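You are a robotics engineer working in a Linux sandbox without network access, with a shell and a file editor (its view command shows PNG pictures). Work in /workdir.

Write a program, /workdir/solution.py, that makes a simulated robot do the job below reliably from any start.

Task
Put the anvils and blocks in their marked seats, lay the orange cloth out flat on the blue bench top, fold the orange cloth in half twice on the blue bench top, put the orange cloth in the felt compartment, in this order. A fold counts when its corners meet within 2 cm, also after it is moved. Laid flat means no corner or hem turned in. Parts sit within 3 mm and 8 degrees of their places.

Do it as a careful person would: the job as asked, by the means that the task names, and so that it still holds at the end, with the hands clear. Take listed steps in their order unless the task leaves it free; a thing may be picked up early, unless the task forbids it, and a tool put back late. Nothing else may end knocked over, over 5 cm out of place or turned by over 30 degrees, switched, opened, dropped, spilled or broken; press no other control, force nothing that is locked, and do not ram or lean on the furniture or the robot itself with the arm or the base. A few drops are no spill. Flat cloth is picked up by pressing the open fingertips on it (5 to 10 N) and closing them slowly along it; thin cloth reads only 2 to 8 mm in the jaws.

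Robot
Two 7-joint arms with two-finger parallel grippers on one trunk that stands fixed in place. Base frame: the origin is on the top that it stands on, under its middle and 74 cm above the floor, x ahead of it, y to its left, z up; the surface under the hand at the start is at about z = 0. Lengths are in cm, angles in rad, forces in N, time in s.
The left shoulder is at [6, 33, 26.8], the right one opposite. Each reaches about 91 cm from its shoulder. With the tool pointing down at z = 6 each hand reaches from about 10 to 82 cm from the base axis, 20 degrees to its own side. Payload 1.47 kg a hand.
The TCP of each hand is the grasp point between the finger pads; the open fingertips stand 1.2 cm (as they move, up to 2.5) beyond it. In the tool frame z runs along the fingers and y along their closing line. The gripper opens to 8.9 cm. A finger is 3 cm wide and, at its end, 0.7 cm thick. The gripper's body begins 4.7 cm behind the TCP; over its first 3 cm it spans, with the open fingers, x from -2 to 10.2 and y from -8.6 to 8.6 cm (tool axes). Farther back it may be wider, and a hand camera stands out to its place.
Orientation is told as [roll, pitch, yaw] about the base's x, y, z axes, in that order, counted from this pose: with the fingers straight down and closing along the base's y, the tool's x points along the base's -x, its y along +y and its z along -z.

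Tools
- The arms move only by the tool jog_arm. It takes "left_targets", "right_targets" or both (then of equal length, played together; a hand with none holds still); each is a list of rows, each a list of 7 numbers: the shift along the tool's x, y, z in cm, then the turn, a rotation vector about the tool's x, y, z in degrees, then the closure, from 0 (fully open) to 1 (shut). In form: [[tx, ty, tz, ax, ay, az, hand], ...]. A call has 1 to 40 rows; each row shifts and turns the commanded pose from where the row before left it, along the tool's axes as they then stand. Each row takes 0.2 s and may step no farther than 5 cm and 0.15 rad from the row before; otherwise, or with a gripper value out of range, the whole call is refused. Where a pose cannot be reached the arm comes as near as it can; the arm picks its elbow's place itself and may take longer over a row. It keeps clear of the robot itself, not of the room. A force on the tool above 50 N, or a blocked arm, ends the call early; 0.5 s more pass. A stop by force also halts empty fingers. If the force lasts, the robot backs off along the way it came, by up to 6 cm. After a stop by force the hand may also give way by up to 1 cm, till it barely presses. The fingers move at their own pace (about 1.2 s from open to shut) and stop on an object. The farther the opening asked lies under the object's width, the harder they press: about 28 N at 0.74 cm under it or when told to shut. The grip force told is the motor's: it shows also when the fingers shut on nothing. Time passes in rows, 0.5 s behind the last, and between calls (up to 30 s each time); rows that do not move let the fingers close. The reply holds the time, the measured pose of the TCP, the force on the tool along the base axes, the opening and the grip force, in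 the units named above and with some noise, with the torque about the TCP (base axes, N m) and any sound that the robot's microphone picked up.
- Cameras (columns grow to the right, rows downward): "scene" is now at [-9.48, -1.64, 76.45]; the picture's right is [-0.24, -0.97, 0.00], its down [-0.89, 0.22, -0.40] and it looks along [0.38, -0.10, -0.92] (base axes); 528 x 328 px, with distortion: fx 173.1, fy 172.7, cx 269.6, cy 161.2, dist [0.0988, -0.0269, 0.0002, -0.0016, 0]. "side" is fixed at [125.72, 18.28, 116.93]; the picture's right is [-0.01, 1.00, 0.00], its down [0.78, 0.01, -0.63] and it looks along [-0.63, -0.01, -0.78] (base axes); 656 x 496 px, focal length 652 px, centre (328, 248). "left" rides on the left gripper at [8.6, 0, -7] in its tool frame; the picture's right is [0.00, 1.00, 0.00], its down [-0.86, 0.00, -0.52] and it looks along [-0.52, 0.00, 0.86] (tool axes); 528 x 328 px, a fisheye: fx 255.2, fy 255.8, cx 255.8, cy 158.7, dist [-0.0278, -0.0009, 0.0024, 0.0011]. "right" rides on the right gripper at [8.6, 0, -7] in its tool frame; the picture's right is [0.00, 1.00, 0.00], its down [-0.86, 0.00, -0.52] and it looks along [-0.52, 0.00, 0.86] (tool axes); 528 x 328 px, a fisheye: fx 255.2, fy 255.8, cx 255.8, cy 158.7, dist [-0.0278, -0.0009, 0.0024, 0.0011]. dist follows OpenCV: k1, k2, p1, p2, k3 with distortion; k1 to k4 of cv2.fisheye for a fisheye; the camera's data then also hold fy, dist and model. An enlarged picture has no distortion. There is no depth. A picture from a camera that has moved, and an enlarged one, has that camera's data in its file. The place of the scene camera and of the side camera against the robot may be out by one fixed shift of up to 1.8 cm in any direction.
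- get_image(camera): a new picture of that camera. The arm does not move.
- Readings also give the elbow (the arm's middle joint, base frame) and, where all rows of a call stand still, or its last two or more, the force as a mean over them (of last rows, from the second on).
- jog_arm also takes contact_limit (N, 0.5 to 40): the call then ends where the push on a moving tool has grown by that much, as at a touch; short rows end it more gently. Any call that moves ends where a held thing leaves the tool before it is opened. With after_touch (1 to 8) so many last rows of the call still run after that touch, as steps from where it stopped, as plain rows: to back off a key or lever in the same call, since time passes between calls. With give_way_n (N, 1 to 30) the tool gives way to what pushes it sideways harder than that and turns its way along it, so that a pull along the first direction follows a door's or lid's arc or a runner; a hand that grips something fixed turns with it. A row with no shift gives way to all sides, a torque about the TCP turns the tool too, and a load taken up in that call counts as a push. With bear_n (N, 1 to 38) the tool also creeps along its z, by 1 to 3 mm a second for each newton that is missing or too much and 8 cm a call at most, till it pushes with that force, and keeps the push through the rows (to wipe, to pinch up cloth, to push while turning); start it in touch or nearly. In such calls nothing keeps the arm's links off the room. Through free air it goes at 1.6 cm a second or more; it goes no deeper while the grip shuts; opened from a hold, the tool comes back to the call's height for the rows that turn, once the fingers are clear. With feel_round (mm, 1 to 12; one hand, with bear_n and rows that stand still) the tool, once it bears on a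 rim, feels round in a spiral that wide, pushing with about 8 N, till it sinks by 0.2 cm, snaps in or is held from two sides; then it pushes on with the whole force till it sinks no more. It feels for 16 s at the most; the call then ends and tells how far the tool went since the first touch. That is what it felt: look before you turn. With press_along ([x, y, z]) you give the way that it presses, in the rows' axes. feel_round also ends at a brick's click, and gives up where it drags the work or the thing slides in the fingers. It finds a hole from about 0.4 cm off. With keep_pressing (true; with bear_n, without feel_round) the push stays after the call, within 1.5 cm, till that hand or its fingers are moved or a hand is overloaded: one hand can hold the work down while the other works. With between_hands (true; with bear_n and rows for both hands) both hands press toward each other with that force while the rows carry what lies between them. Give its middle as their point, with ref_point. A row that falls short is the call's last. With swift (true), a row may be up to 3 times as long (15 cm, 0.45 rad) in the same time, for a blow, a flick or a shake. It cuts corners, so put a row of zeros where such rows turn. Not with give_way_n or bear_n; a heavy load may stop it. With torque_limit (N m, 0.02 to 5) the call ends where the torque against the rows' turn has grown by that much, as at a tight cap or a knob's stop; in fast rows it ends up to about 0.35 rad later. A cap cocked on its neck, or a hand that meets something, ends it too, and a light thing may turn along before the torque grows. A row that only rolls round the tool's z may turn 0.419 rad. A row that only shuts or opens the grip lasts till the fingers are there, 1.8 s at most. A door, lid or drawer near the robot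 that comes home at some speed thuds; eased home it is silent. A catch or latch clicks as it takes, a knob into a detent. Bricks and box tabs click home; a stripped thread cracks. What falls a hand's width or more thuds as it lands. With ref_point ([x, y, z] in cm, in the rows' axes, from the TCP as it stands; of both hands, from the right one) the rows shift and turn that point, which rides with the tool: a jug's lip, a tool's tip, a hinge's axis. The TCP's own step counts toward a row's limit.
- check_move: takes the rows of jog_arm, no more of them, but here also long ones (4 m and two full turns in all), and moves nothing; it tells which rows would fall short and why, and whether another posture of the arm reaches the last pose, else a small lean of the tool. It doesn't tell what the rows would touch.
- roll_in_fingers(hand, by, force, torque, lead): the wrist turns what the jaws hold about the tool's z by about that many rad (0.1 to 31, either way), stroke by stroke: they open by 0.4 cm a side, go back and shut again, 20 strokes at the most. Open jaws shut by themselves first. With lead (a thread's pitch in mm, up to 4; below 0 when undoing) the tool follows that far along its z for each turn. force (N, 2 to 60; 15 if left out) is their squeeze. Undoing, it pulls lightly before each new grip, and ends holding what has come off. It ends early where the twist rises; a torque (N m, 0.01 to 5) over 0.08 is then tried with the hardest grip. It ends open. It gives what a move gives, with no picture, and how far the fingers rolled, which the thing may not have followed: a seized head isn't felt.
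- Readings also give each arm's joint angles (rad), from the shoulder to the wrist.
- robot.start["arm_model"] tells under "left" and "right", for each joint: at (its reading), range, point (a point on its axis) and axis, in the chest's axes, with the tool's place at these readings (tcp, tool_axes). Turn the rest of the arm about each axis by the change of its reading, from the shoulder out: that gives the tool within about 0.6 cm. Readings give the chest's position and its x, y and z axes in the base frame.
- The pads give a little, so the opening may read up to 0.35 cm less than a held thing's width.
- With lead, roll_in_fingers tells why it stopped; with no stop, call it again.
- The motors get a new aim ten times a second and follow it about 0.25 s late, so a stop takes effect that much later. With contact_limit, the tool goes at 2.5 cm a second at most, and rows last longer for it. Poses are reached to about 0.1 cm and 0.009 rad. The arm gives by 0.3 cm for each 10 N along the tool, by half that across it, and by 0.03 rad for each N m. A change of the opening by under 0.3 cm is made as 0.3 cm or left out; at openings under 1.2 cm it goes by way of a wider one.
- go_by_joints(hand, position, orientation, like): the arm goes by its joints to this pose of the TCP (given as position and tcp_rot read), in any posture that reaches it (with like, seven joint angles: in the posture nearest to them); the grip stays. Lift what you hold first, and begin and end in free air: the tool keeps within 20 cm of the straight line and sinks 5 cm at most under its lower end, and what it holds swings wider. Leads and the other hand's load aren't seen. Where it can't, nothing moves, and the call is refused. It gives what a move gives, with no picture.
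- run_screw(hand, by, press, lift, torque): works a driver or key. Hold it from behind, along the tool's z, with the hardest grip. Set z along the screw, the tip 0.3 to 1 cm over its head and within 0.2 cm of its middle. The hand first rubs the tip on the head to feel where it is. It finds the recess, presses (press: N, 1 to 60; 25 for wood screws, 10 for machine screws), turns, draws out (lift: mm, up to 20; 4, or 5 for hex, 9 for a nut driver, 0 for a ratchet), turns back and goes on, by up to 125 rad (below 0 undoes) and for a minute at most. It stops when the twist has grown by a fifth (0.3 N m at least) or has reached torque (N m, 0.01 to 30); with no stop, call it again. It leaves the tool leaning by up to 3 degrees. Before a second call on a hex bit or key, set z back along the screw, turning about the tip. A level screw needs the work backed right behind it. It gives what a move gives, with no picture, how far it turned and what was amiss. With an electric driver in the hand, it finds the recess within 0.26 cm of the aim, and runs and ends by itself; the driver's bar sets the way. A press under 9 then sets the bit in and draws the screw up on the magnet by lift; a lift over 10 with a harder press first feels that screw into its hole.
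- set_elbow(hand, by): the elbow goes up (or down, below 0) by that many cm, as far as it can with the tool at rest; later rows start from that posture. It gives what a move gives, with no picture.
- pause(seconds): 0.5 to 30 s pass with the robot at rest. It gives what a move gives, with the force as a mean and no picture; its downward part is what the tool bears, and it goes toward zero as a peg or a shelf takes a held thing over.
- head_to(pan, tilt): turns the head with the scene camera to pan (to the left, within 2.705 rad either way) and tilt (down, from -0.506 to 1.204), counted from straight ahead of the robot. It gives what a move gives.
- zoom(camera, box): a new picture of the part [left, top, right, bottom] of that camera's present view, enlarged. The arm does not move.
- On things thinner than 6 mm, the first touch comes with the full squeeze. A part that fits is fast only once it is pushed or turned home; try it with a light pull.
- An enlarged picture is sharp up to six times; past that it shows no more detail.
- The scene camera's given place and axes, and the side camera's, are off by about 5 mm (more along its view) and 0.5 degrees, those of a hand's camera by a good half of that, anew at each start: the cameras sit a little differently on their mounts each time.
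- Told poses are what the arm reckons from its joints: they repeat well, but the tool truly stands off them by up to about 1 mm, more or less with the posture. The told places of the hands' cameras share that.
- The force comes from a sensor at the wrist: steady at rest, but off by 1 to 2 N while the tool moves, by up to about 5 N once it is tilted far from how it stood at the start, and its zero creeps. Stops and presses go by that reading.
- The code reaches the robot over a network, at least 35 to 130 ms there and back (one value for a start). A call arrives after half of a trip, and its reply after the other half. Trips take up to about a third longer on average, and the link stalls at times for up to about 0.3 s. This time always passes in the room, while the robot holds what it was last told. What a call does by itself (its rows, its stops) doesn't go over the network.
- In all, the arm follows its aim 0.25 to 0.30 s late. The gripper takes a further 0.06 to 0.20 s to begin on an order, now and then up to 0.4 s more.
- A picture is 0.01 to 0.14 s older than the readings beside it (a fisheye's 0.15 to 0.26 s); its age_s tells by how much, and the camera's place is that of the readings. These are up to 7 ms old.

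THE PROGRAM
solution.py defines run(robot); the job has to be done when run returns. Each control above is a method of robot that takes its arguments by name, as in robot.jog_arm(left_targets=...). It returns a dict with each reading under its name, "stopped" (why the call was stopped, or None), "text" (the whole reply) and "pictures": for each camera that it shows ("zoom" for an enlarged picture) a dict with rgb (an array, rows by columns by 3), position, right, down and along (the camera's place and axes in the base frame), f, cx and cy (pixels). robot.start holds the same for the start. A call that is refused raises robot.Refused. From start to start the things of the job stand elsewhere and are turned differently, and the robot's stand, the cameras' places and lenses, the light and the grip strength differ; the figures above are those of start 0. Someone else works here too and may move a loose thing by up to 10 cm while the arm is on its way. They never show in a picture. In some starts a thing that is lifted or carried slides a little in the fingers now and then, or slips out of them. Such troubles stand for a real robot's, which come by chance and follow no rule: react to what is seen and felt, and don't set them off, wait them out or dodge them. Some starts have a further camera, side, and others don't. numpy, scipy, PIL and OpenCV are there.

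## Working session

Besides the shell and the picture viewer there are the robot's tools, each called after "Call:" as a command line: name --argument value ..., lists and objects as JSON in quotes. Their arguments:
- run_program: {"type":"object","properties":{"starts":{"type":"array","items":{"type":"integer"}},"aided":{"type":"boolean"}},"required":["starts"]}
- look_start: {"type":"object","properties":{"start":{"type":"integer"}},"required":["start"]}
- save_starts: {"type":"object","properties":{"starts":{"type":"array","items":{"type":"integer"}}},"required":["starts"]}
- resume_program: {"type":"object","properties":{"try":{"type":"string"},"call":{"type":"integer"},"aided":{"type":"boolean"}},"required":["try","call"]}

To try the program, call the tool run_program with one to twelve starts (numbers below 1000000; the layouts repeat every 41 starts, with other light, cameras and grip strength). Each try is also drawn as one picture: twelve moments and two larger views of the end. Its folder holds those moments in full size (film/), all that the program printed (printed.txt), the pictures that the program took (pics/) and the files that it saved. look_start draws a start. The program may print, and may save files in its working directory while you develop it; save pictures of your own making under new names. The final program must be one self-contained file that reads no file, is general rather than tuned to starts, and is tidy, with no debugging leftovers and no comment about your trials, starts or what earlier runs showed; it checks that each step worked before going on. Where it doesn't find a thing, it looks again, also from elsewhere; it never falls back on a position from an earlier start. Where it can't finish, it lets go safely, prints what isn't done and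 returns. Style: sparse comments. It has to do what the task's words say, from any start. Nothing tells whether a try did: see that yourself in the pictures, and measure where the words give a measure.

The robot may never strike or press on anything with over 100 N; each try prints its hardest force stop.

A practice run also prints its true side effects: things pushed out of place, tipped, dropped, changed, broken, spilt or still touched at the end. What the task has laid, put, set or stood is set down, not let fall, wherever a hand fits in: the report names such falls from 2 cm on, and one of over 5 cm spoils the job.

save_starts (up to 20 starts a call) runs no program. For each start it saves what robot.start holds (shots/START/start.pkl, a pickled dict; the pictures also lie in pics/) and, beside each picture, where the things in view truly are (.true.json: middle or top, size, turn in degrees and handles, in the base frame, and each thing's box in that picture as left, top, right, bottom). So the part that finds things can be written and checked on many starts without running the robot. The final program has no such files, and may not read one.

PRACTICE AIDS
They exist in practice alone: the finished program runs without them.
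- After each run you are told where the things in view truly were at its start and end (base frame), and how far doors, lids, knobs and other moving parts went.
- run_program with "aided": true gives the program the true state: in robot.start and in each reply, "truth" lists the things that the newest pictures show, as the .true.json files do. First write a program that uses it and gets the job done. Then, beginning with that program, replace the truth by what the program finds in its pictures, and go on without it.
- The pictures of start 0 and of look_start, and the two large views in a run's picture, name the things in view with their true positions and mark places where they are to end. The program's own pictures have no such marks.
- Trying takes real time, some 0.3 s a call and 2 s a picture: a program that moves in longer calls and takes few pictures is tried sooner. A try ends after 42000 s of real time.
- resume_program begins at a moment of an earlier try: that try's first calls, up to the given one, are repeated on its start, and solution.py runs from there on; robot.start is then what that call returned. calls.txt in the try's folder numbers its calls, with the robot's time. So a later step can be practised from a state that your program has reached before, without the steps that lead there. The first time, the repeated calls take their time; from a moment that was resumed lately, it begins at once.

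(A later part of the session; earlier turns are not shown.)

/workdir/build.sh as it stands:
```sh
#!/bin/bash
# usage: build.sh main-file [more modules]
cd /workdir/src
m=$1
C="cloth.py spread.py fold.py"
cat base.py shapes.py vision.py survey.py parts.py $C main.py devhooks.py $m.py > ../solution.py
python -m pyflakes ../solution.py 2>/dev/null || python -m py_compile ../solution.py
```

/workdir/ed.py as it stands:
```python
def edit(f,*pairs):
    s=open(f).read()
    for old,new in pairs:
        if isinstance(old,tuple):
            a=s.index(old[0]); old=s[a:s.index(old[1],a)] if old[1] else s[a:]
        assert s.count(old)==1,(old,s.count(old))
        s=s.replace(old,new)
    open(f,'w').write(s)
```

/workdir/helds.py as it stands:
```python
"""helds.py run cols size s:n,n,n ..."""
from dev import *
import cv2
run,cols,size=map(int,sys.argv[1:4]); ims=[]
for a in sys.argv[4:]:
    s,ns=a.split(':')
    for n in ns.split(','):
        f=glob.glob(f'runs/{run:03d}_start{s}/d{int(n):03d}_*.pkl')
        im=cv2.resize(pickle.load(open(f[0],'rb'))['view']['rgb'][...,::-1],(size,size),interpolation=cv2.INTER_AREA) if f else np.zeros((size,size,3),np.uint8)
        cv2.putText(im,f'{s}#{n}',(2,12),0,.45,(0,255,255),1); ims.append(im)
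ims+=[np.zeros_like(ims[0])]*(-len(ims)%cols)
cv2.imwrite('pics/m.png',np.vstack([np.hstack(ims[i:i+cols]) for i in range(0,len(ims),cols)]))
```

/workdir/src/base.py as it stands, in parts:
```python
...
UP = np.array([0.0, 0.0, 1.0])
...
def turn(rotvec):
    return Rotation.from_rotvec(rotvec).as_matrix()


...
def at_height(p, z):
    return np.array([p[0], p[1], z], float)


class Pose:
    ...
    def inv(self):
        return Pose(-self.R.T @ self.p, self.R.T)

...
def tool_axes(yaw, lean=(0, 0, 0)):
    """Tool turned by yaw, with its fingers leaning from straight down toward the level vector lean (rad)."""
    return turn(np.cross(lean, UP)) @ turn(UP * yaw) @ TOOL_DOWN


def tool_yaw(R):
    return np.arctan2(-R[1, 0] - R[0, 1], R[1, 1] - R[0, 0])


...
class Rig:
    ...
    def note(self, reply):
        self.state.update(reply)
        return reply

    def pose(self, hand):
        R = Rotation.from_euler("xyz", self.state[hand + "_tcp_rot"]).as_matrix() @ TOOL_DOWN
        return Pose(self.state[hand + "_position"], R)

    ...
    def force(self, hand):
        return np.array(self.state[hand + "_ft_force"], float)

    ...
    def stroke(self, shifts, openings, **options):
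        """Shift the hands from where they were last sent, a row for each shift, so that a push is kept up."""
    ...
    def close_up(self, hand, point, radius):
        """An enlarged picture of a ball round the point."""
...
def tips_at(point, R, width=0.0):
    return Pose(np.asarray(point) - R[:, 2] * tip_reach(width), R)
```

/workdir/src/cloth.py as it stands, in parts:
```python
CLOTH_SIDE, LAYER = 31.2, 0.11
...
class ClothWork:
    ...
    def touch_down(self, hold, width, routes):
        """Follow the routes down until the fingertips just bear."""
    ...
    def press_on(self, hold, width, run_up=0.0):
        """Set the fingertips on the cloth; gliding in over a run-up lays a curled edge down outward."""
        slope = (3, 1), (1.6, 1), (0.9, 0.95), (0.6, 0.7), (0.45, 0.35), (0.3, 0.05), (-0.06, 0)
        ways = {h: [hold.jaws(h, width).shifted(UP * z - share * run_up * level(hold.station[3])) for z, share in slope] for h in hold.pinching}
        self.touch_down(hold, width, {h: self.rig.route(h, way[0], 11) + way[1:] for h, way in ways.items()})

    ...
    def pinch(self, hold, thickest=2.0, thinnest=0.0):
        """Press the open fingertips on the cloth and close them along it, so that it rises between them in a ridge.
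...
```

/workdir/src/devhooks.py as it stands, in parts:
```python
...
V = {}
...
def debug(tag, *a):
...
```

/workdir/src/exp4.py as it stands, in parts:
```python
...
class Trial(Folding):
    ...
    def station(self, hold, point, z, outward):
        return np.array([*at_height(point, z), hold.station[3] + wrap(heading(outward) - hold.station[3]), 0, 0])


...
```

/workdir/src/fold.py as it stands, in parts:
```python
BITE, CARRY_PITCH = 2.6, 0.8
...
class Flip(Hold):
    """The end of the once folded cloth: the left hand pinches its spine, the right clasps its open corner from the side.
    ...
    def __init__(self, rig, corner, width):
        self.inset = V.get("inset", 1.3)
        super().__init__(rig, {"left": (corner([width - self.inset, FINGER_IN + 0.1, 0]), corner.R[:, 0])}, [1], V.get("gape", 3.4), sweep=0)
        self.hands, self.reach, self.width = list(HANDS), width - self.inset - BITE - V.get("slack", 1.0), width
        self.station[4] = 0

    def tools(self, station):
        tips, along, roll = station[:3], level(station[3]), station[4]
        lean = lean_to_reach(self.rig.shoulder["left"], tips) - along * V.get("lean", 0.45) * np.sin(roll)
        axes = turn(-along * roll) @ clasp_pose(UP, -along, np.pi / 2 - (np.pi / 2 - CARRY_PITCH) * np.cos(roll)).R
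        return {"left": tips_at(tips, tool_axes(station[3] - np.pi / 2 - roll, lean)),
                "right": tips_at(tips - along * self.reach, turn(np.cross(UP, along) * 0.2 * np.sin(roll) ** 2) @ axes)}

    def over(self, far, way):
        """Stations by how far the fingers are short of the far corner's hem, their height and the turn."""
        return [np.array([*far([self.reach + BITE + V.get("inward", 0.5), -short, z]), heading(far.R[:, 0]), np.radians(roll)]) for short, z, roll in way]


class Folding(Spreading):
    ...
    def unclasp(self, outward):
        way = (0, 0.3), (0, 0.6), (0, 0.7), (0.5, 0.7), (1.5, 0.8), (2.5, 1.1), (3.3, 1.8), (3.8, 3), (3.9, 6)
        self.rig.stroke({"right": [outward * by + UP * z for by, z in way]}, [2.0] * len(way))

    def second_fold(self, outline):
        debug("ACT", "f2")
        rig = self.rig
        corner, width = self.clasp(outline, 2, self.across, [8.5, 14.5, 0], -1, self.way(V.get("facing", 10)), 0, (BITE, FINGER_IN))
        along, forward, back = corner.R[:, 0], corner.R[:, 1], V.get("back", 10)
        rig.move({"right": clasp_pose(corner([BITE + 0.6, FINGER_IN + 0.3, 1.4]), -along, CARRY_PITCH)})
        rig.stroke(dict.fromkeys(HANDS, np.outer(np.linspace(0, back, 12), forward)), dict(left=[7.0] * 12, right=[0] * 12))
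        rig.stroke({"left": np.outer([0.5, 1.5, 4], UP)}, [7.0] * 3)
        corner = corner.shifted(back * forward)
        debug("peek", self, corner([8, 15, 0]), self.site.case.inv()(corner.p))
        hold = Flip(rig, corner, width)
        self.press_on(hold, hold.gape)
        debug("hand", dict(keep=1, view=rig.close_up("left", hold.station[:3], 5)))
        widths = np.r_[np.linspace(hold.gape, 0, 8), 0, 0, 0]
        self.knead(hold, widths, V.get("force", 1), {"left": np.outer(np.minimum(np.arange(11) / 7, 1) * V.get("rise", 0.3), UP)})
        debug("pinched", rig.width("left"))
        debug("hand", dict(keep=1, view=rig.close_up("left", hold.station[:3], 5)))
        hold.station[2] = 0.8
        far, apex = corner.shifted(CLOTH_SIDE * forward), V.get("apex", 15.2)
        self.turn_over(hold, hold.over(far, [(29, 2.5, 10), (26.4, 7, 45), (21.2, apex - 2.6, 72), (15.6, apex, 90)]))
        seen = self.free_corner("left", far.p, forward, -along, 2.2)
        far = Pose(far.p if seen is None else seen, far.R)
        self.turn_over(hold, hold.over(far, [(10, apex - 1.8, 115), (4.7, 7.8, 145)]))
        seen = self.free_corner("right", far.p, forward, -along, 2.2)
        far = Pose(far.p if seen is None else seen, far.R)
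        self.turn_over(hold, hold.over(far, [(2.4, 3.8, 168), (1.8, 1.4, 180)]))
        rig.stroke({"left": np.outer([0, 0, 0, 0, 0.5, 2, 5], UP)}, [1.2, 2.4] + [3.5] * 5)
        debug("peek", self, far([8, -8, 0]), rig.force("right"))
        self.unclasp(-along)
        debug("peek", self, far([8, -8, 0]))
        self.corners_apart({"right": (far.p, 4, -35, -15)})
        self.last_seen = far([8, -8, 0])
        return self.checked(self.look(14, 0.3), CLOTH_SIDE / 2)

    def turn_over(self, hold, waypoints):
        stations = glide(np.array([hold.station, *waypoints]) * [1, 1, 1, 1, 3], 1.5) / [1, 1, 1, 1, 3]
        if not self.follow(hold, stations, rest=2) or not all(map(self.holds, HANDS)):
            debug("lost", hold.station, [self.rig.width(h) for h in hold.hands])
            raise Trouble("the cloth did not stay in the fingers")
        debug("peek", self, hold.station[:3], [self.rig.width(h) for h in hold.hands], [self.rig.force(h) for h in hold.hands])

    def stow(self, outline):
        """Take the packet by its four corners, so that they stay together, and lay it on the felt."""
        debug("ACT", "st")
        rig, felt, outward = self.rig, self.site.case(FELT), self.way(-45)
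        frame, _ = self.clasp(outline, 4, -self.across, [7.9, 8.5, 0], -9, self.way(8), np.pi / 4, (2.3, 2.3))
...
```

Call:
resume_program --try "037_start83" --call 165 --aided true

```text
start 83: the program ran to its end; ended at 457 s after 45 calls; force stops 0; side effects: none; picture: runs/039_start83/film.png
truly, at the start (base frame, cm): flat anvil middle [51.9, -5.8, 1.8], turned 123.0 degrees; vee anvil middle [38.0, -16.8, 3.5], turned 45.0 degrees; steel hardness block middle [33.4, -21.4, 2.1], turned 45.0 degrees; brass hardness block middle [42.6, -12.2, 2.1], turned 45.0 degrees; orange cloth middle [65.5, 20.8, 2.2], its own corners [[56.7, 23.3, 2.4], [66.4, 29.0, 0.1], [60.2, 26.6, 2.8], [64.7, 12.2, 0.1]], 22% lying open; blue bench top top [31.8, 15.6, 0.0], turned 45.0 degrees; felt compartment top [25.6, 0.5, 1.8], turned 45.0 degrees; anvil case middle [27.6, -1.5, 2.7], turned 45.0 degrees; anvil case work board middle [30.1, -3.9, 1.7], turned 45.0 degrees
truly, at the end (base frame, cm): flat anvil middle [29.3, -14.6, 4.0], turned 106.0 degrees; vee anvil middle [33.1, -10.7, 4.3], turned 45.0 degrees; steel hardness block middle [36.8, -6.8, 4.4], turned 45.0 degrees; brass hardness block middle [40.5, -3.1, 4.4], turned 45.0 degrees; orange cloth middle [48.1, 26.0, 0.5], its own corners [[38.7, 21.3, 0.5], [39.0, 23.4, 0.3], [39.0, 21.9, 0.2], [38.5, 23.1, 0.1]], 26% lying open; blue bench top top [31.8, 15.6, 0.0], turned 45.0 degrees; felt compartment top [25.6, 0.5, 1.8], turned 45.0 degrees; anvil case middle [27.7, -1.5, 2.7], turned 45.0 degrees; anvil case work board middle [30.1, -3.9, 1.7], turned 45.0 degrees
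```

```bash
cd /workdir; cut -c1-250 runs/039*/log.txt | grep -v " jog: [^o]*$" | tail -18; python helds.py 39 4 400 83:6,7,8,10,12,13,15,16
```

```text
[405 86] hand: #4 ([[33.7, -30.3, 0.9], [34.4, -30.8, 0.7], [27.5, -0.5, 0.3], [28.1, 0.4, 0.1]], 1.7, 0.51)
[411 124] peek: #5 [ 31.68 -21.23   0.  ] ([[32.8, -19.9, 3.1], [33.5, -20.4, 2.6], [25.6, 9.1, 0.3], [26.1, 10.1, 0.1]], 3.2, 0.5)
[416 151] down: {'left': (([-0.4,  0.6,  3. ]), ([ 0.1 , -0.05,  0.01]))} [np.float64(0.3)]
[416 152] hand: #6
[425 205] pinched: 0.19
[425 206] hand: #7
[431 238] peek: #8 [0.19, 0.19] [([-3.9, -5.5,  0. ]), ([5.5, 6. , 0.7])] ([[29.8, -5.8, 17.0], [30.5, -5.6, 17.2], [25.7, 8.5, 0.3], [26.2, 9.6, 0.1]], 17.2, 0.29)
[431 240] corner: #9 left [25.46  9.75  0.  ] 0.39 0.32 1.00 1.30 ([[29.8, -5.8, 17.0], [30.5, -5.6, 17.2], [25.7, 8.5, 0.3], [26.2, 9.6, 0.1]], 17.2, 0.29)
[436 273] peek: #10 [0.19, 0.19] [([-4.1, -5.3,  0.2]), ([4.6, 6.4, 0.3])] ([[27.5, 5.4, 10.0], [27.9, 5.8, 9.7], [25.6, 8.7, 0.3], [26.2, 9.9, 0.1]], 10.0, 0.24)
[436 275] corner: #11 right [25.55  9.69  0.  ] -0.08 -0.07 0.70 1.22 ([[27.5, 5.4, 10.0], [27.9, 5.8, 9.7], [25.6, 8.7, 0.3], [26.2, 9.9, 0.1]], 10.0, 0.24)
[439 298] peek: #12 [0.19, 0.23] [([-5.9, -7.1,  2.3]), ([6.6, 8. , 1.1])] ([[27.0, 9.5, 3.1], [27.3, 9.6, 2.7], [25.6, 8.7, 0.4], [26.1, 9.8, 0.1]], 3.2, 0.25)
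[443 322] peek: #13 [1.7 0.6 2. ] ([[26.5, 9.5, 2.8], [26.9, 9.6, 2.3], [25.0, 8.7, 0.4], [25.5, 9.7, 0.1]], 3.1, 0.25)
[445 330] jog: {'right': ([40.02, 22.29,  3.49])}  ["right hand out of reach, approached as far as the arm can: row 6 (row 6: the arm would meet the robot's body; short by 1.0 cm and 0.0 rad)"]
[445 331] peek: #14 ([[25.2, 9.0, 2.9], [25.8, 9.4, 1.7], [24.6, 8.4, 0.4], [25.1, 9.5, 0.1]], 2.9, 0.25)
[448 338] front: #15 right 4 SPREAD 2.13 ('ERR', 2.13) ([[23.9, 8.2, 0.5], [25.6, 9.4, 0.3], [24.6, 8.4, 0.2], [25.1, 9.6, 0.1]], 2.6, 0.26)
[457 346] reposed: right [0.513, -0.096, -0.007, 2.199, 0.0, 1.042, -1.063] None
[457 347] look: #16 250.58 [[14.7, 15.4, 13.9, 16.5], [1.0, 0.4, 0.3, 1.1], [2.0, 1.8, 1.8, 1.7]] ([[23.9, 8.2, 0.5], [25.6, 9.4, 0.3], [24.6, 8.4, 0.2], [25.1, 9.6, 0.1]], 2.6, 0.26)
[457 347] FOLDED: ('ERR', 2.13)
```

View /workdir/pics/m.png

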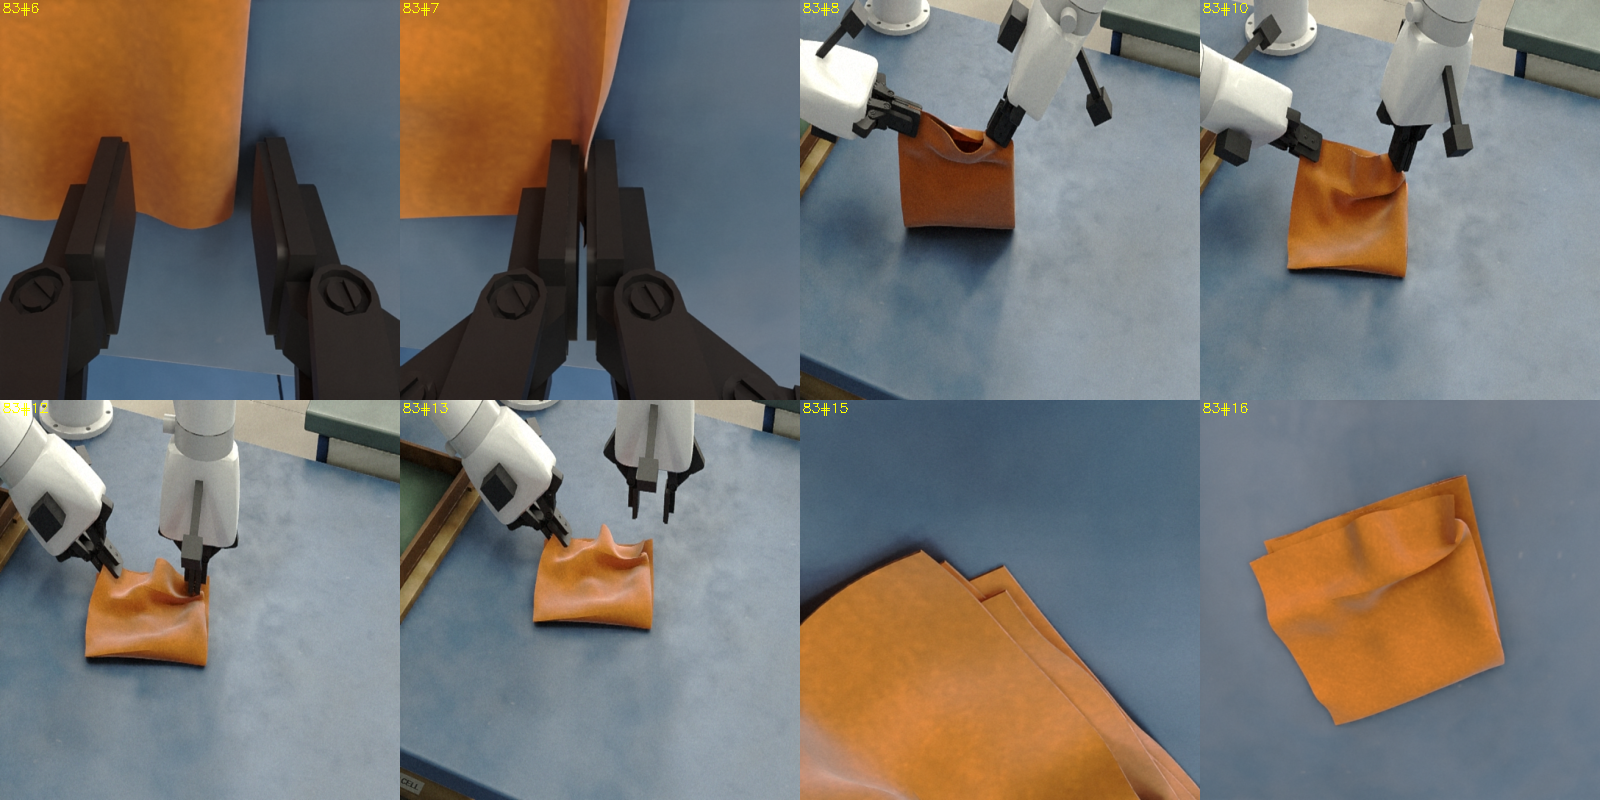

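```bash
cd /workdir
python - <<'E'
from ed import edit
edit('src/fold.py',
('''        self.inset = V.get("inset", 1.3)
''','''        self.inset = V.get("inset", 3.0)
'''),
('''V.get("gape", 3.4), sweep=0)''','''V.get("gape", 3.5))'''),
('''V.get("slack", 1.0), width''','''V.get("slack", 0.7), width'''),
('''V.get("back", 10)''','''V.get("back", 7)'''),
(('        self.press_on(hold, hold.gape)\n        debug("hand"','        far, apex ='),'''        self.pinch(hold, 0.9, V.get("thinnest", 0))
        debug("hand", dict(keep=1, view=rig.close_up("left", hold.station[:3], 5)))
'''),
('''        self.unclasp(-along)
''','''        self.unclasp(-along)
        debug("joints", rig.state["right_joint angles"], self.site.case.inv()(rig.state["right_elbow"]), rig.state["left_joint angles"])
'''))
E
./build.sh run_res; echo "037_start83 2 apex=15.2" > queue.txt
```

```text
(no output)
```

Call:
resume_program --try "037_start83" --call 165 --aided true

```text
start 83: the program ran to its end; ended at 433 s after 35 calls; force stops 0; side effects: anvil cloth is still touched; picture: runs/040_start83/film.png
truly, at the start (base frame, cm): flat anvil middle [51.9, -5.8, 1.8], turned 123.0 degrees; vee anvil middle [38.0, -16.8, 3.5], turned 45.0 degrees; steel hardness block middle [33.4, -21.4, 2.1], turned 45.0 degrees; brass hardness block middle [42.6, -12.2, 2.1], turned 45.0 degrees; orange cloth middle [65.5, 20.8, 2.2], its own corners [[56.7, 23.3, 2.4], [66.4, 29.0, 0.1], [60.2, 26.6, 2.8], [64.7, 12.2, 0.1]], 22% lying open; blue bench top top [31.8, 15.6, 0.0], turned 45.0 degrees; felt compartment top [25.6, 0.5, 1.8], turned 45.0 degrees; anvil case middle [27.6, -1.5, 2.7], turned 45.0 degrees; anvil case work board middle [30.1, -3.9, 1.7],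 turned 45.0 degrees
truly, at the end (base frame, cm): flat anvil middle [29.3, -14.6, 4.0], turned 106.0 degrees; vee anvil middle [33.1, -10.7, 4.3], turned 45.0 degrees; steel hardness block middle [36.8, -6.8, 4.4], turned 45.0 degrees; brass hardness block middle [40.5, -3.1, 4.4], turned 45.0 degrees; orange cloth middle [52.4, 24.2, 0.9], its own corners [[43.4, 22.0, 3.9], [43.6, 22.4, 3.4], [42.4, 21.0, 0.2], [42.2, 21.9, 0.1]], 25% lying open; blue bench top top [31.8, 15.6, 0.0], turned 45.0 degrees; felt compartment top [25.6, 0.5, 1.8], turned 45.0 degrees; anvil case middle [27.7, -1.5, 2.7], turned 45.0 degrees; anvil case work board middle [30.1, -3.9, 1.7], turned 45.0 degrees
```

```bash
cd /workdir; cut -c1-250 runs/040*/log.txt | grep -v " jog: [^o]*$" | tail -19; python helds.py 40 4 400 83:5,6,7,9,11,12,14,15
```

```text
[382 30] edge: -26.75 [ 33.89 -25.83   0.  ] 15.04 15.81 5.59
[394 39] waiting: [1.7 0.2 0.7] [0.438, 1.126, -0.133, 1.342, 2.215, 0.897, -0.941] [ 0.03 -0.   -0.09]
[399 45] down: {'left': (([-0.8,  1.1,  2.8]), ([-0.08, -0.07, -0.01]))} [np.float64(0.1)]
[401 52] slid: [-0.7  1.1  3.2]
[401 54] hand: #3 ([[35.3, -29.5, -1.6], [36.3, -30.6, -0.6], [27.1, -1.1, 0.3], [27.6, -0.2, 0.1]], 1.7, 0.51)
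[404 67] clasped: 0.19 [1.4 0.7 1.9]
[404 68] hand: #4 ([[35.3, -30.5, 0.8], [36.1, -30.8, 0.7], [27.1, -1.1, 0.3], [27.6, -0.2, 0.1]], 1.7, 0.51)
[411 97] peek: #5 [ 33.52 -24.47   0.  ] ([[34.6, -23.0, 3.0], [35.3, -23.3, 2.5], [25.2, 5.3, 0.3], [25.7, 6.2, 0.1]], 3.1, 0.5)
[416 120] down: {'left': (([-0.3,  0.9,  3.2]), ([ 0.14, -0.06,  0.01]))} [np.float64(0.5)]
[419 132] closed: 3.50 [(0.19, 7.5)]
[420 138] pinched: [0.19] [0.01]
[420 139] hand: #6
[425 163] peek: #7 [0.19, 0.19] [([-1.2, -2. ,  0. ]), ([2.8, 2.6, 0.8])] ([[30.4, -9.1, 16.7], [31.1, -8.8, 16.8], [26.2, 5.3, 0.3], [26.7, 6.2, 0.1]], 16.8, 0.29)
[425 164] corner: #8 left [26.01  6.08  0.  ] 0.26 -0.68 0.63 1.18 ([[30.4, -9.1, 16.7], [31.1, -8.8, 16.8], [26.2, 5.3, 0.3], [26.7, 6.2, 0.1]], 16.8, 0.29)
[430 190] peek: #9 [0.19, 0.19] [([-1. , -0.7,  0.2]), ([1.5, 1.8, 0.2])] ([[28.4, 1.9, 9.7], [28.8, 2.3, 9.4], [26.3, 5.2, 0.2], [26.8, 6.1, 0.1]], 9.7, 0.26)
[430 191] corner: #10 right [26.14  5.84  0.  ] -0.27 -0.06 0.69 1.06 ([[28.4, 1.9, 9.7], [28.8, 2.3, 9.4], [26.3, 5.2, 0.2], [26.8, 6.1, 0.1]], 9.7, 0.26)
[433 206] jog: {'left': ([49.86, 31.29,  4.14]), 'right': ([44.48, 21.39,  3.8 ])}  ["right hand out of reach, approached as far as the arm can: row 8 (row 8: the arm would meet the robot's body; short by 0.5 cm and 0.035 rad)"]
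[433 206] lost: [49.81 31.25  1.69  1.05  3.12] [0.19, 0.19]
[433 206] CRASH: Traceback (most recent call last): |   File "solution.py", line 2309, in run |     outline = job.second_fold(outline) |   File "solution.py", line 2076, in second_fold |     self.turn_over(hold, hold.over(far, [(2.4, 3.8, 168), (1.8,
```

View /workdir/pics/m.png

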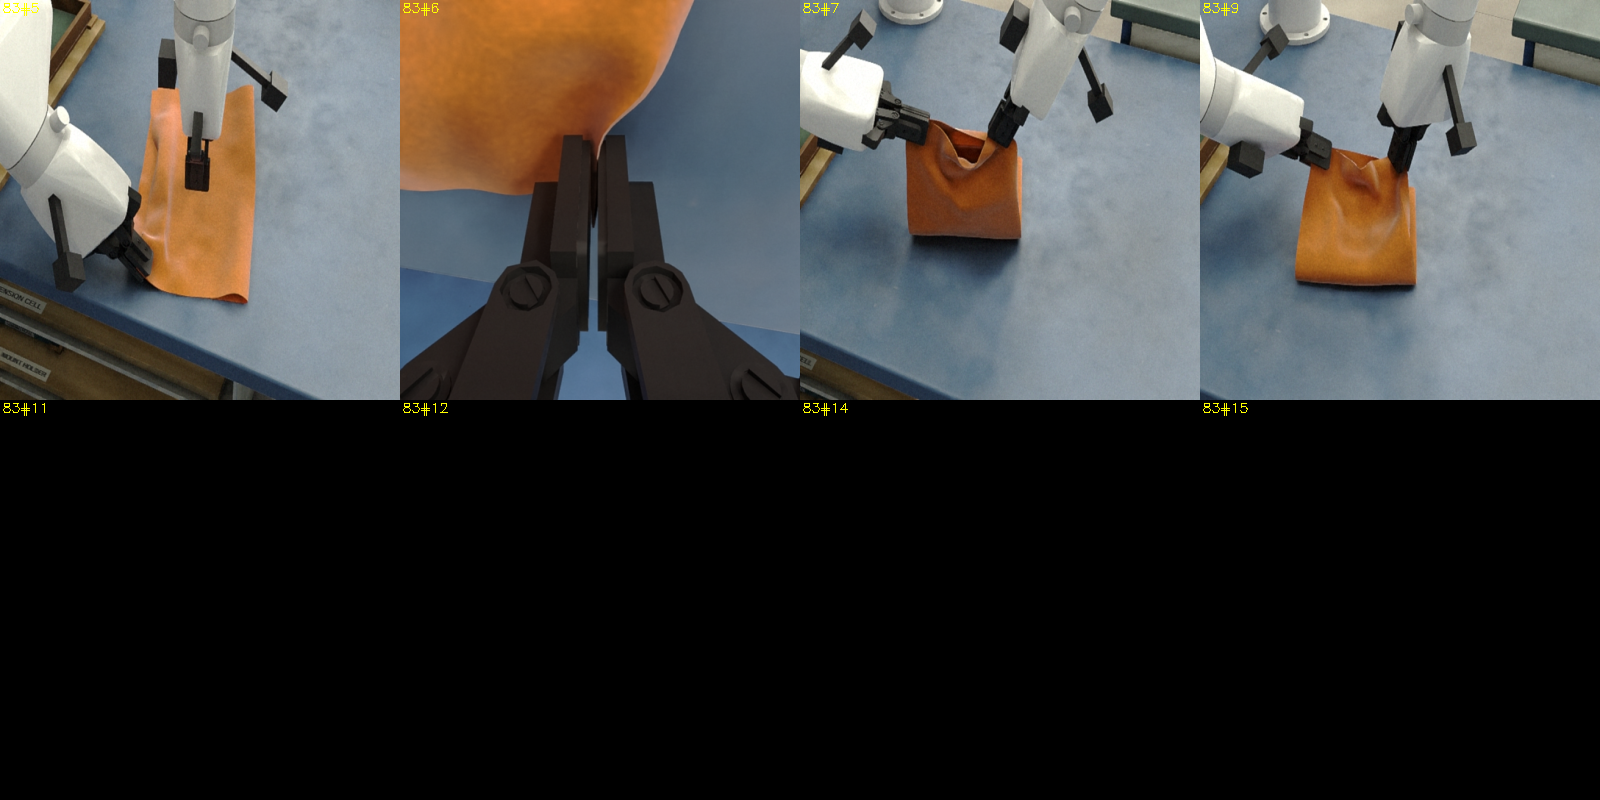

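```bash
cd /workdir; ls runs/040_start83 runs/040_start83/film; python - <<'E'
import cv2,glob
f=sorted(glob.glob('/workdir/runs/040_start83/film/*'))
ims=[cv2.imread(x) for x in f[-3:]]
print([i.shape for i in ims])
cv2.imwrite('/workdir/pics/m.png',cv2.hconcat([cv2.resize(i,(int(i.shape[1]*420/i.shape[0]),420)) for i in ims]))
E
```

```text
runs/040_start83:
calls.txt
d001_look.pkl
d002_look.pkl
d003_hand.pkl
d004_hand.pkl
d005_peek.pkl
d006_hand.pkl
d007_peek.pkl
d008_corner.pkl
d009_peek.pkl
d010_corner.pkl
film
film.png
log.txt
pics
printed.txt
solution.py

runs/040_start83/film:
00_364s.png
01_364s.png
02_364s.png
03_364s.png
04_389s.png
05_389s.png
06_411s.png
07_411s.png
08_433s.png
09_433s.png
10_433s.png
11_433s.png
[(400, 640, 3), (400, 640, 3), (400, 640, 3)]
```

View /workdir/pics/m.png

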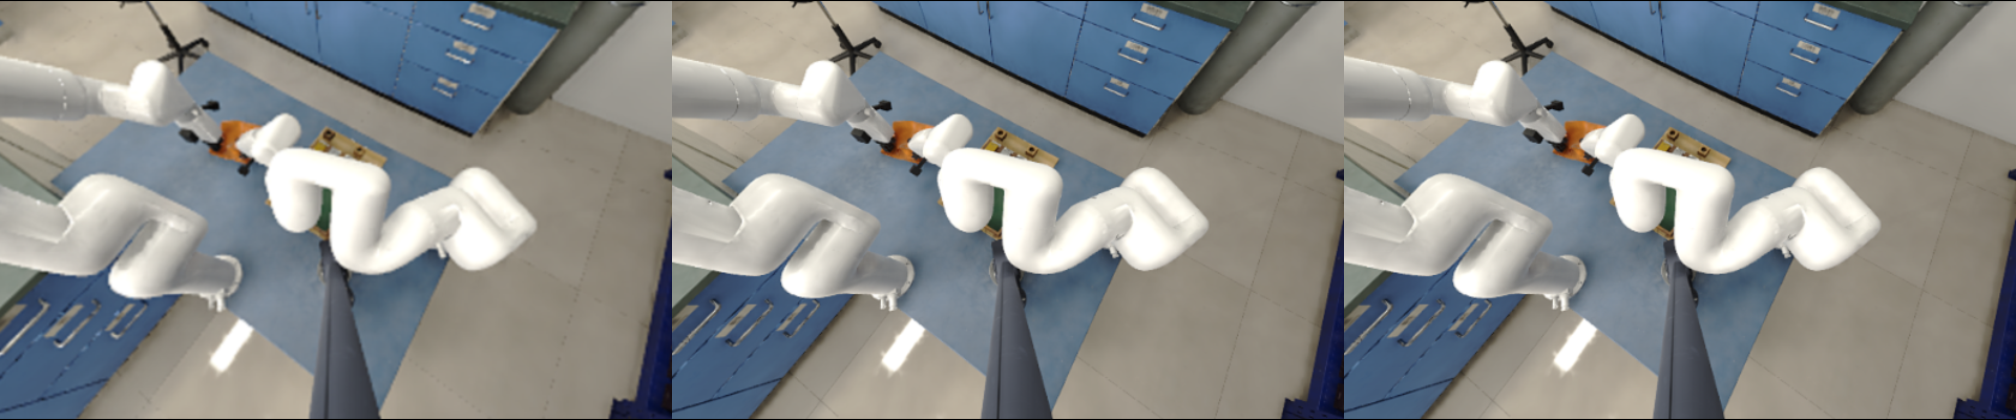

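```bash
cd /workdir; python - <<'E'
from ed import edit
edit('src/fold.py',
('''V.get("inset", 3.0)''','''V.get("inset", 2.6)'''),
('''V.get("gape", 3.5))''','''V.get("gape", 3.1))'''),
('''        rig.stroke({"left": np.outer([0, 0, 0, 0, 0.5, 2, 5], UP)}, [1.2, 2.4] + [3.5] * 5)
''','''        debug("hand", dict(keep=1, view=rig.close_up("left", hold.station[:3], 7)))
        mouth, yaw = at_height(hold.station[:3], 4 * LAYER), tool_yaw(rig.pose("left").R)
        jaws = lambda by, z, width: tips_at(mouth + along * (by + width / 2) + UP * z, tool_axes(yaw), width)
        self.touch_down(hold, 0, {"left": [jaws(0, 0.4, 0), jaws(0, 0, 0)]})
        start, out = jaws(0, 0, 0).p + UP * 0.05 * (V.get("force", 2) + hold.idle["left"] - rig.force("left")[2]), V.get("stroke", 2.6)
        way = [(0, 0, 1.2), (0, 0, 2.2), (0, 0, 3), (0, 0, 3), *[(by, 0, 3) for by in np.linspace(0, out, 7)], (out, 0, 3)]
        rig.stroke({"left": [jaws(*step).p - start for step in way]}, [step[2] for step in way])
        debug("peek", self, far([8, -8, 0]), rig.force("left"), rig.force("right"))
        rig.stroke({"left": np.outer([0.5, 2, 5], UP)}, [3] * 3)
'''),
('''[self.rig.force(h) for h in hold.hands])
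''','''[self.rig.force(h) for h in hold.hands])
        debug("joints", self.rig.state["right_joint angles"], self.site.case.inv()(self.rig.state["right_elbow"]))
        if abs(self.rig.state["right_joint angles"][2]) > 0.5 and hold.station[2] > 5:
            self.rig.note(self.rig.robot.set_elbow(hand="right", by=10))
            debug("elbow", self.rig.state["right_joint angles"], self.site.case.inv()(self.rig.state["right_elbow"]), self.rig.state["text"][:200])
'''),
('''        hold = Flip(rig, corner, width)
''','''        debug("joints", self.rig.state["right_joint angles"], self.site.case.inv()(self.rig.state["right_elbow"]))
        hold = Flip(rig, corner, width)
'''))
E
./build.sh run_res; echo "037_start83 2 apex=15.2" > queue.txt
```

```text
(no output)
```

Call:
resume_program --try "037_start83" --call 165 --aided true

```text
start 83: the program ran to its end; ended at 456 s after 51 calls; force stops 0; side effects: none; picture: runs/041_start83/film.png
truly, at the start (base frame, cm): flat anvil middle [51.9, -5.8, 1.8], turned 123.0 degrees; vee anvil middle [38.0, -16.8, 3.5], turned 45.0 degrees; steel hardness block middle [33.4, -21.4, 2.1], turned 45.0 degrees; brass hardness block middle [42.6, -12.2, 2.1], turned 45.0 degrees; orange cloth middle [65.5, 20.8, 2.2], its own corners [[56.7, 23.3, 2.4], [66.4, 29.0, 0.1], [60.2, 26.6, 2.8], [64.7, 12.2, 0.1]], 22% lying open; blue bench top top [31.8, 15.6, 0.0], turned 45.0 degrees; felt compartment top [25.6, 0.5, 1.8], turned 45.0 degrees; anvil case middle [27.6, -1.5, 2.7], turned 45.0 degrees; anvil case work board middle [30.1, -3.9, 1.7], turned 45.0 degrees
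truly, at the end (base frame, cm): flat anvil middle [29.3, -14.6, 4.0], turned 106.0 degrees; vee anvil middle [33.1, -10.7, 4.3], turned 45.0 degrees; steel hardness block middle [36.8, -6.8, 4.4], turned 45.0 degrees; brass hardness block middle [40.5, -3.1, 4.4], turned 45.0 degrees; orange cloth middle [51.9, 24.3, 0.6], its own corners [[41.8, 21.4, 0.7], [42.0, 22.3, 0.3], [41.7, 21.8, 0.2], [41.6, 22.7, 0.1]], 26% lying open; blue bench top top [31.8, 15.6, 0.0], turned 45.0 degrees; felt compartment top [25.6, 0.5, 1.8], turned 45.0 degrees; anvil case middle [27.7, -1.5, 2.7], turned 45.0 degrees; anvil case work board middle [30.1, -3.9, 1.7], turned 45.0 degrees
```

```bash
cd /workdir; cut -c1-290 runs/041*/log.txt | grep -v " jog: [^o]*$" | tail -26; python helds.py 41 4 400 83:7,11,12,13,14,15,16,17
```

```text
[411 86] joints: [0.745, 0.88, -0.216, 1.529, 1.731, 0.38, -0.304] [-11.81  -9.23  41.51]
[416 105] down: {'left': (([-0.5,  0.8,  3.6]), ([ 0.11, -0.07,  0.01]))} [np.float64(0.2)]
[418 116] closed: 3.10 [(0.57, 7.7)]
[420 125] pinched: [0.19] [0.0]
[420 126] hand: #6
[425 151] peek: #7 [0.19, 0.19] [([-1.5, -2. , -0.1]), ([3.2, 2.5, 0.9])] ([[30.2, -8.5, 16.8], [31.0, -8.4, 16.9], [26.3, 5.9, 0.3], [26.9, 6.9, 0.1]], 16.9, 0.29)
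[425 151] joints: [1.829, 1.141, -1.253, 2.084, 2.918, 1.065, -2.004] [-19.48  14.04  37.5 ]
[427 156] elbow: [1.468, 0.668, -0.829, 2.049, 2.789, 0.915, -2.484] [-18.95   3.18  47.6 ] time: 426.8 | left_position: [62.38, 24.45, 17.41] | left_tcp_rot: [-0.002, -0.455, -2.175] | left_ft_force: [-1.8, -2.4, -0.2] | left_wrist_torque: [-0.12, 0.06, 0.02] | left_width: 0.19 | left_fin
[427 158] corner: #8 left [26.08  6.95  0.  ] 0.49 0.21 0.84 1.30 ([[30.2, -8.7, 16.7], [31.0, -8.4, 16.8], [26.3, 5.9, 0.3], [26.9, 6.9, 0.1]], 16.8, 0.29)
[432 181] peek: #9 [0.19, 0.19] [([-2.4, -3.4,  0.1]), ([3.1, 4.4, 0.5])] ([[28.3, 2.8, 9.9], [28.6, 3.1, 9.5], [26.3, 5.9, 0.3], [26.9, 6.9, 0.1]], 9.9, 0.26)
[432 181] joints: [1.655, 0.86, -0.974, 1.943, 2.241, 0.965, -2.892] [-18.71   8.61  43.7 ]
[433 187] elbow: [1.351, 0.663, -0.59, 1.906, 2.131, 0.744, -3.053] [-17.98   2.04  47.2 ] time: 433.1 | left_position: [52.62, 30.56, 10.08] | left_tcp_rot: [0.209, -0.149, 3.14] | left_ft_force: [-2.5, -3.7, -0.1] | left_wrist_torque: [-0.15, 0.08, 0.06] | left_width: 0.19 | left_finger_
[433 188] corner: #10 right [26.24  6.75  0.  ] -0.22 -0.12 0.72 1.08 ([[28.2, 2.8, 9.8], [28.6, 3.2, 9.4], [26.3, 5.9, 0.3], [26.9, 6.9, 0.1]], 9.8, 0.26)
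[436 203] peek: #11 [0.19, 0.19] [([-0.8, -0.1,  0.3]), ([1.7, 1.3, 0.4])] ([[27.6, 6.5, 3.1], [27.9, 6.5, 2.6], [26.3, 6.2, 0.5], [27.0, 7.0, 0.1]], 3.3, 0.25)
[436 203] joints: [1.881, 1.098, -0.984, 1.815, 2.238, 0.503, -3.065] [-21.19  15.34  37.58]
[436 204] hand: #12
[438 212] down: {'left': (([-1. ,  1.2,  9. ]), ([-0.03,  0.14, -0.02]))} [np.float64(0.3)]
[441 224] peek: #13 [-0.1  0.3  0.1] [0.9 0.6 0.5] ([[27.5, 6.4, 3.1], [27.9, 6.5, 2.6], [26.4, 6.4, 0.5], [27.0, 7.1, 0.1]], 3.1, 0.25)
[442 230] peek: #14 [1.2 0.6 0.4] ([[27.5, 6.4, 3.1], [27.9, 6.5, 2.6], [26.4, 6.4, 0.5], [27.0, 7.1, 0.1]], 3.1, 0.25)
[444 234] jog: {'right': ([43.17, 21.36,  3.82])}  ["right hand out of reach, approached as far as the arm can: row 5 (row 5: the arm would meet the robot's body; short by 0.9 cm and 0.0 rad)"]
[444 234] joints: [1.901, 1.07, -0.997, 1.848, 2.229, 0.503, -3.072] [-21.74  15.34  38.41] [-1.066, 0.408, 1.047, 2.22, -0.518, 0.78, -0.262]
[444 235] peek: #15 ([[27.2, 6.2, 2.9], [27.4, 6.4, 2.0], [26.4, 6.4, 0.4], [27.0, 7.1, 0.1]], 3.0, 0.25)
[447 240] front: #16 right 3 SPREAD 0.88 ('ERR', 1.45) ([[26.2, 6.0, 0.7], [27.0, 6.5, 0.3], [26.4, 6.4, 0.2], [27.0, 7.1, 0.1]], 3.0, 0.26)
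[456 246] reposed: right [0.543, -0.101, -0.035, 2.206, -0.002, 1.035, -1.068] None
[456 246] look: #17 254.11 [[15.0, 15.9, 14.4, 15.7], [0.4, 0.9, 0.3, 0.7], [2.2, 1.8, 2.2, 1.7]] ([[26.2, 6.0, 0.7], [27.0, 6.5, 0.3], [26.4, 6.4, 0.2], [27.0, 7.1, 0.1]], 3.0, 0.26)
[456 246] FOLDED: ('ERR', 1.45)
```

View /workdir/pics/m.png

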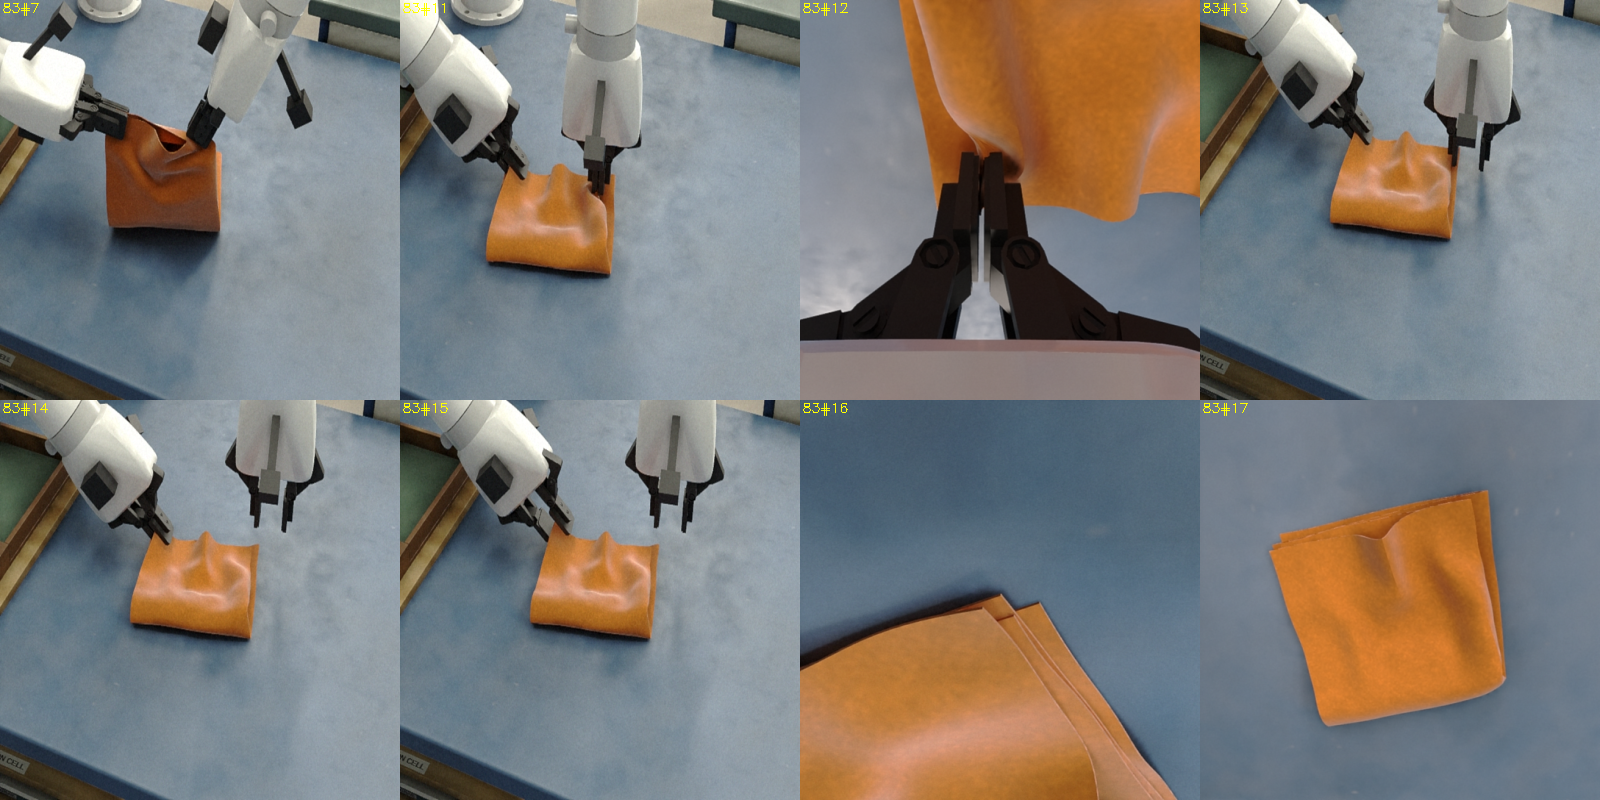

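```bash
cd /workdir; python - <<'E'
from ed import edit
edit('src/fold.py',
(('        axes = turn(-along * roll) @ clasp_pose','    def over(self'),'''        return {"left": tips_at(tips, tool_axes(station[3] - np.pi / 2 - roll, lean)),
                "right": tips_at(tips - along * (self.reach - V.get("sag", 0.6) * np.sin(roll)), tool_axes(station[3] + np.pi / 2 + roll, along * CARRY_PITCH))}

'''),
('2.6, 0.8\n','2.6, 0.65\n'),
(('        mouth, yaw = at_height(hold.station[:3], 4 * LAYER)','        self.unclasp(-along)'),'''        mouth, yaw = at_height(hold.station[:3], 0), tool_yaw(rig.pose("left").R)
        jaws = lambda by, z, width: tips_at(mouth + along * (by + width / 2) + UP * z, tool_axes(yaw), width)
        start, out = rig.pose("left").p, V.get("stroke", 2.6)
        way = [(0, 1.0, 0), (0, 0.8, 1.2), (-0.2, 0.8, 2.2), (-0.4, 0.8, 3), (-0.5, 0.6, 3), (-0.5, 0.4, 3), (-0.5, 0.2, 3), (-0.5, 0.2, 3),
               *[(by, 0.2, 3) for by in np.linspace(-0.5, out, 8)], (out, 0.2, 3)]
        rig.stroke({"left": [jaws(*step).p - start for step in way], "right": np.outer(np.minimum(np.arange(len(way)) / 5, 1), -0.7 * UP)},
                   dict(left=[step[2] for step in way], right=[0] * len(way)))
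        debug("peek", self, far([8, -8, 0]), rig.force("left"), rig.force("right"))
        rig.stroke({"right": [0.2 * UP, 0.5 * UP]}, [0, 0])
'''),
('''        debug("peek", self, far([8, -8, 0]))
''','''        rig.stroke({"left": np.outer([0.5, 2, 5], UP)}, [3] * 3)
        debug("peek", self, far([8, -8, 0]))
'''))
E
./build.sh run_res; echo "037_start83 2s apex=15.2" > queue.txt
```

```text
(no output)
```

Call:
resume_program --try "037_start83" --call 165 --aided true

```text
start 83: the program ran to its end; ended at 539 s after 81 calls; force stops 0; side effects: none; picture: runs/042_start83/film.png
truly, at the start (base frame, cm): flat anvil middle [51.9, -5.8, 1.8], turned 123.0 degrees; vee anvil middle [38.0, -16.8, 3.5], turned 45.0 degrees; steel hardness block middle [33.4, -21.4, 2.1], turned 45.0 degrees; brass hardness block middle [42.6, -12.2, 2.1], turned 45.0 degrees; orange cloth middle [65.5, 20.8, 2.2], its own corners [[56.7, 23.3, 2.4], [66.4, 29.0, 0.1], [60.2, 26.6, 2.8], [64.7, 12.2, 0.1]], 22% lying open; blue bench top top [31.8, 15.6, 0.0], turned 45.0 degrees; felt compartment top [25.6, 0.5, 1.8], turned 45.0 degrees; anvil case middle [27.6, -1.5, 2.7], turned 45.0 degrees; anvil case work board middle [30.1, -3.9, 1.7], turned 45.0 degrees
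truly, at the end (base frame, cm): flat anvil middle [29.3, -14.6, 4.0], turned 106.0 degrees; vee anvil middle [33.1, -10.7, 4.3], turned 45.0 degrees; steel hardness block middle [36.8, -6.8, 4.4], turned 45.0 degrees; brass hardness block middle [40.5, -3.1, 4.4], turned 45.0 degrees; orange cloth middle [26.5, 0.0, 2.1], its own corners [[36.6, 0.4, 2.5], [36.8, 0.4, 2.3], [36.6, 1.8, 2.0], [36.6, 1.1, 1.9]], 26% lying open; blue bench top top [31.8, 15.6, 0.0], turned 45.0 degrees; felt compartment top [25.6, 0.5, 1.8], turned 45.0 degrees; anvil case middle [27.7, -1.5, 2.7], turned 45.0 degrees; anvil case work board middle [30.1, -3.9, 1.7], turned 45.0 degrees
```

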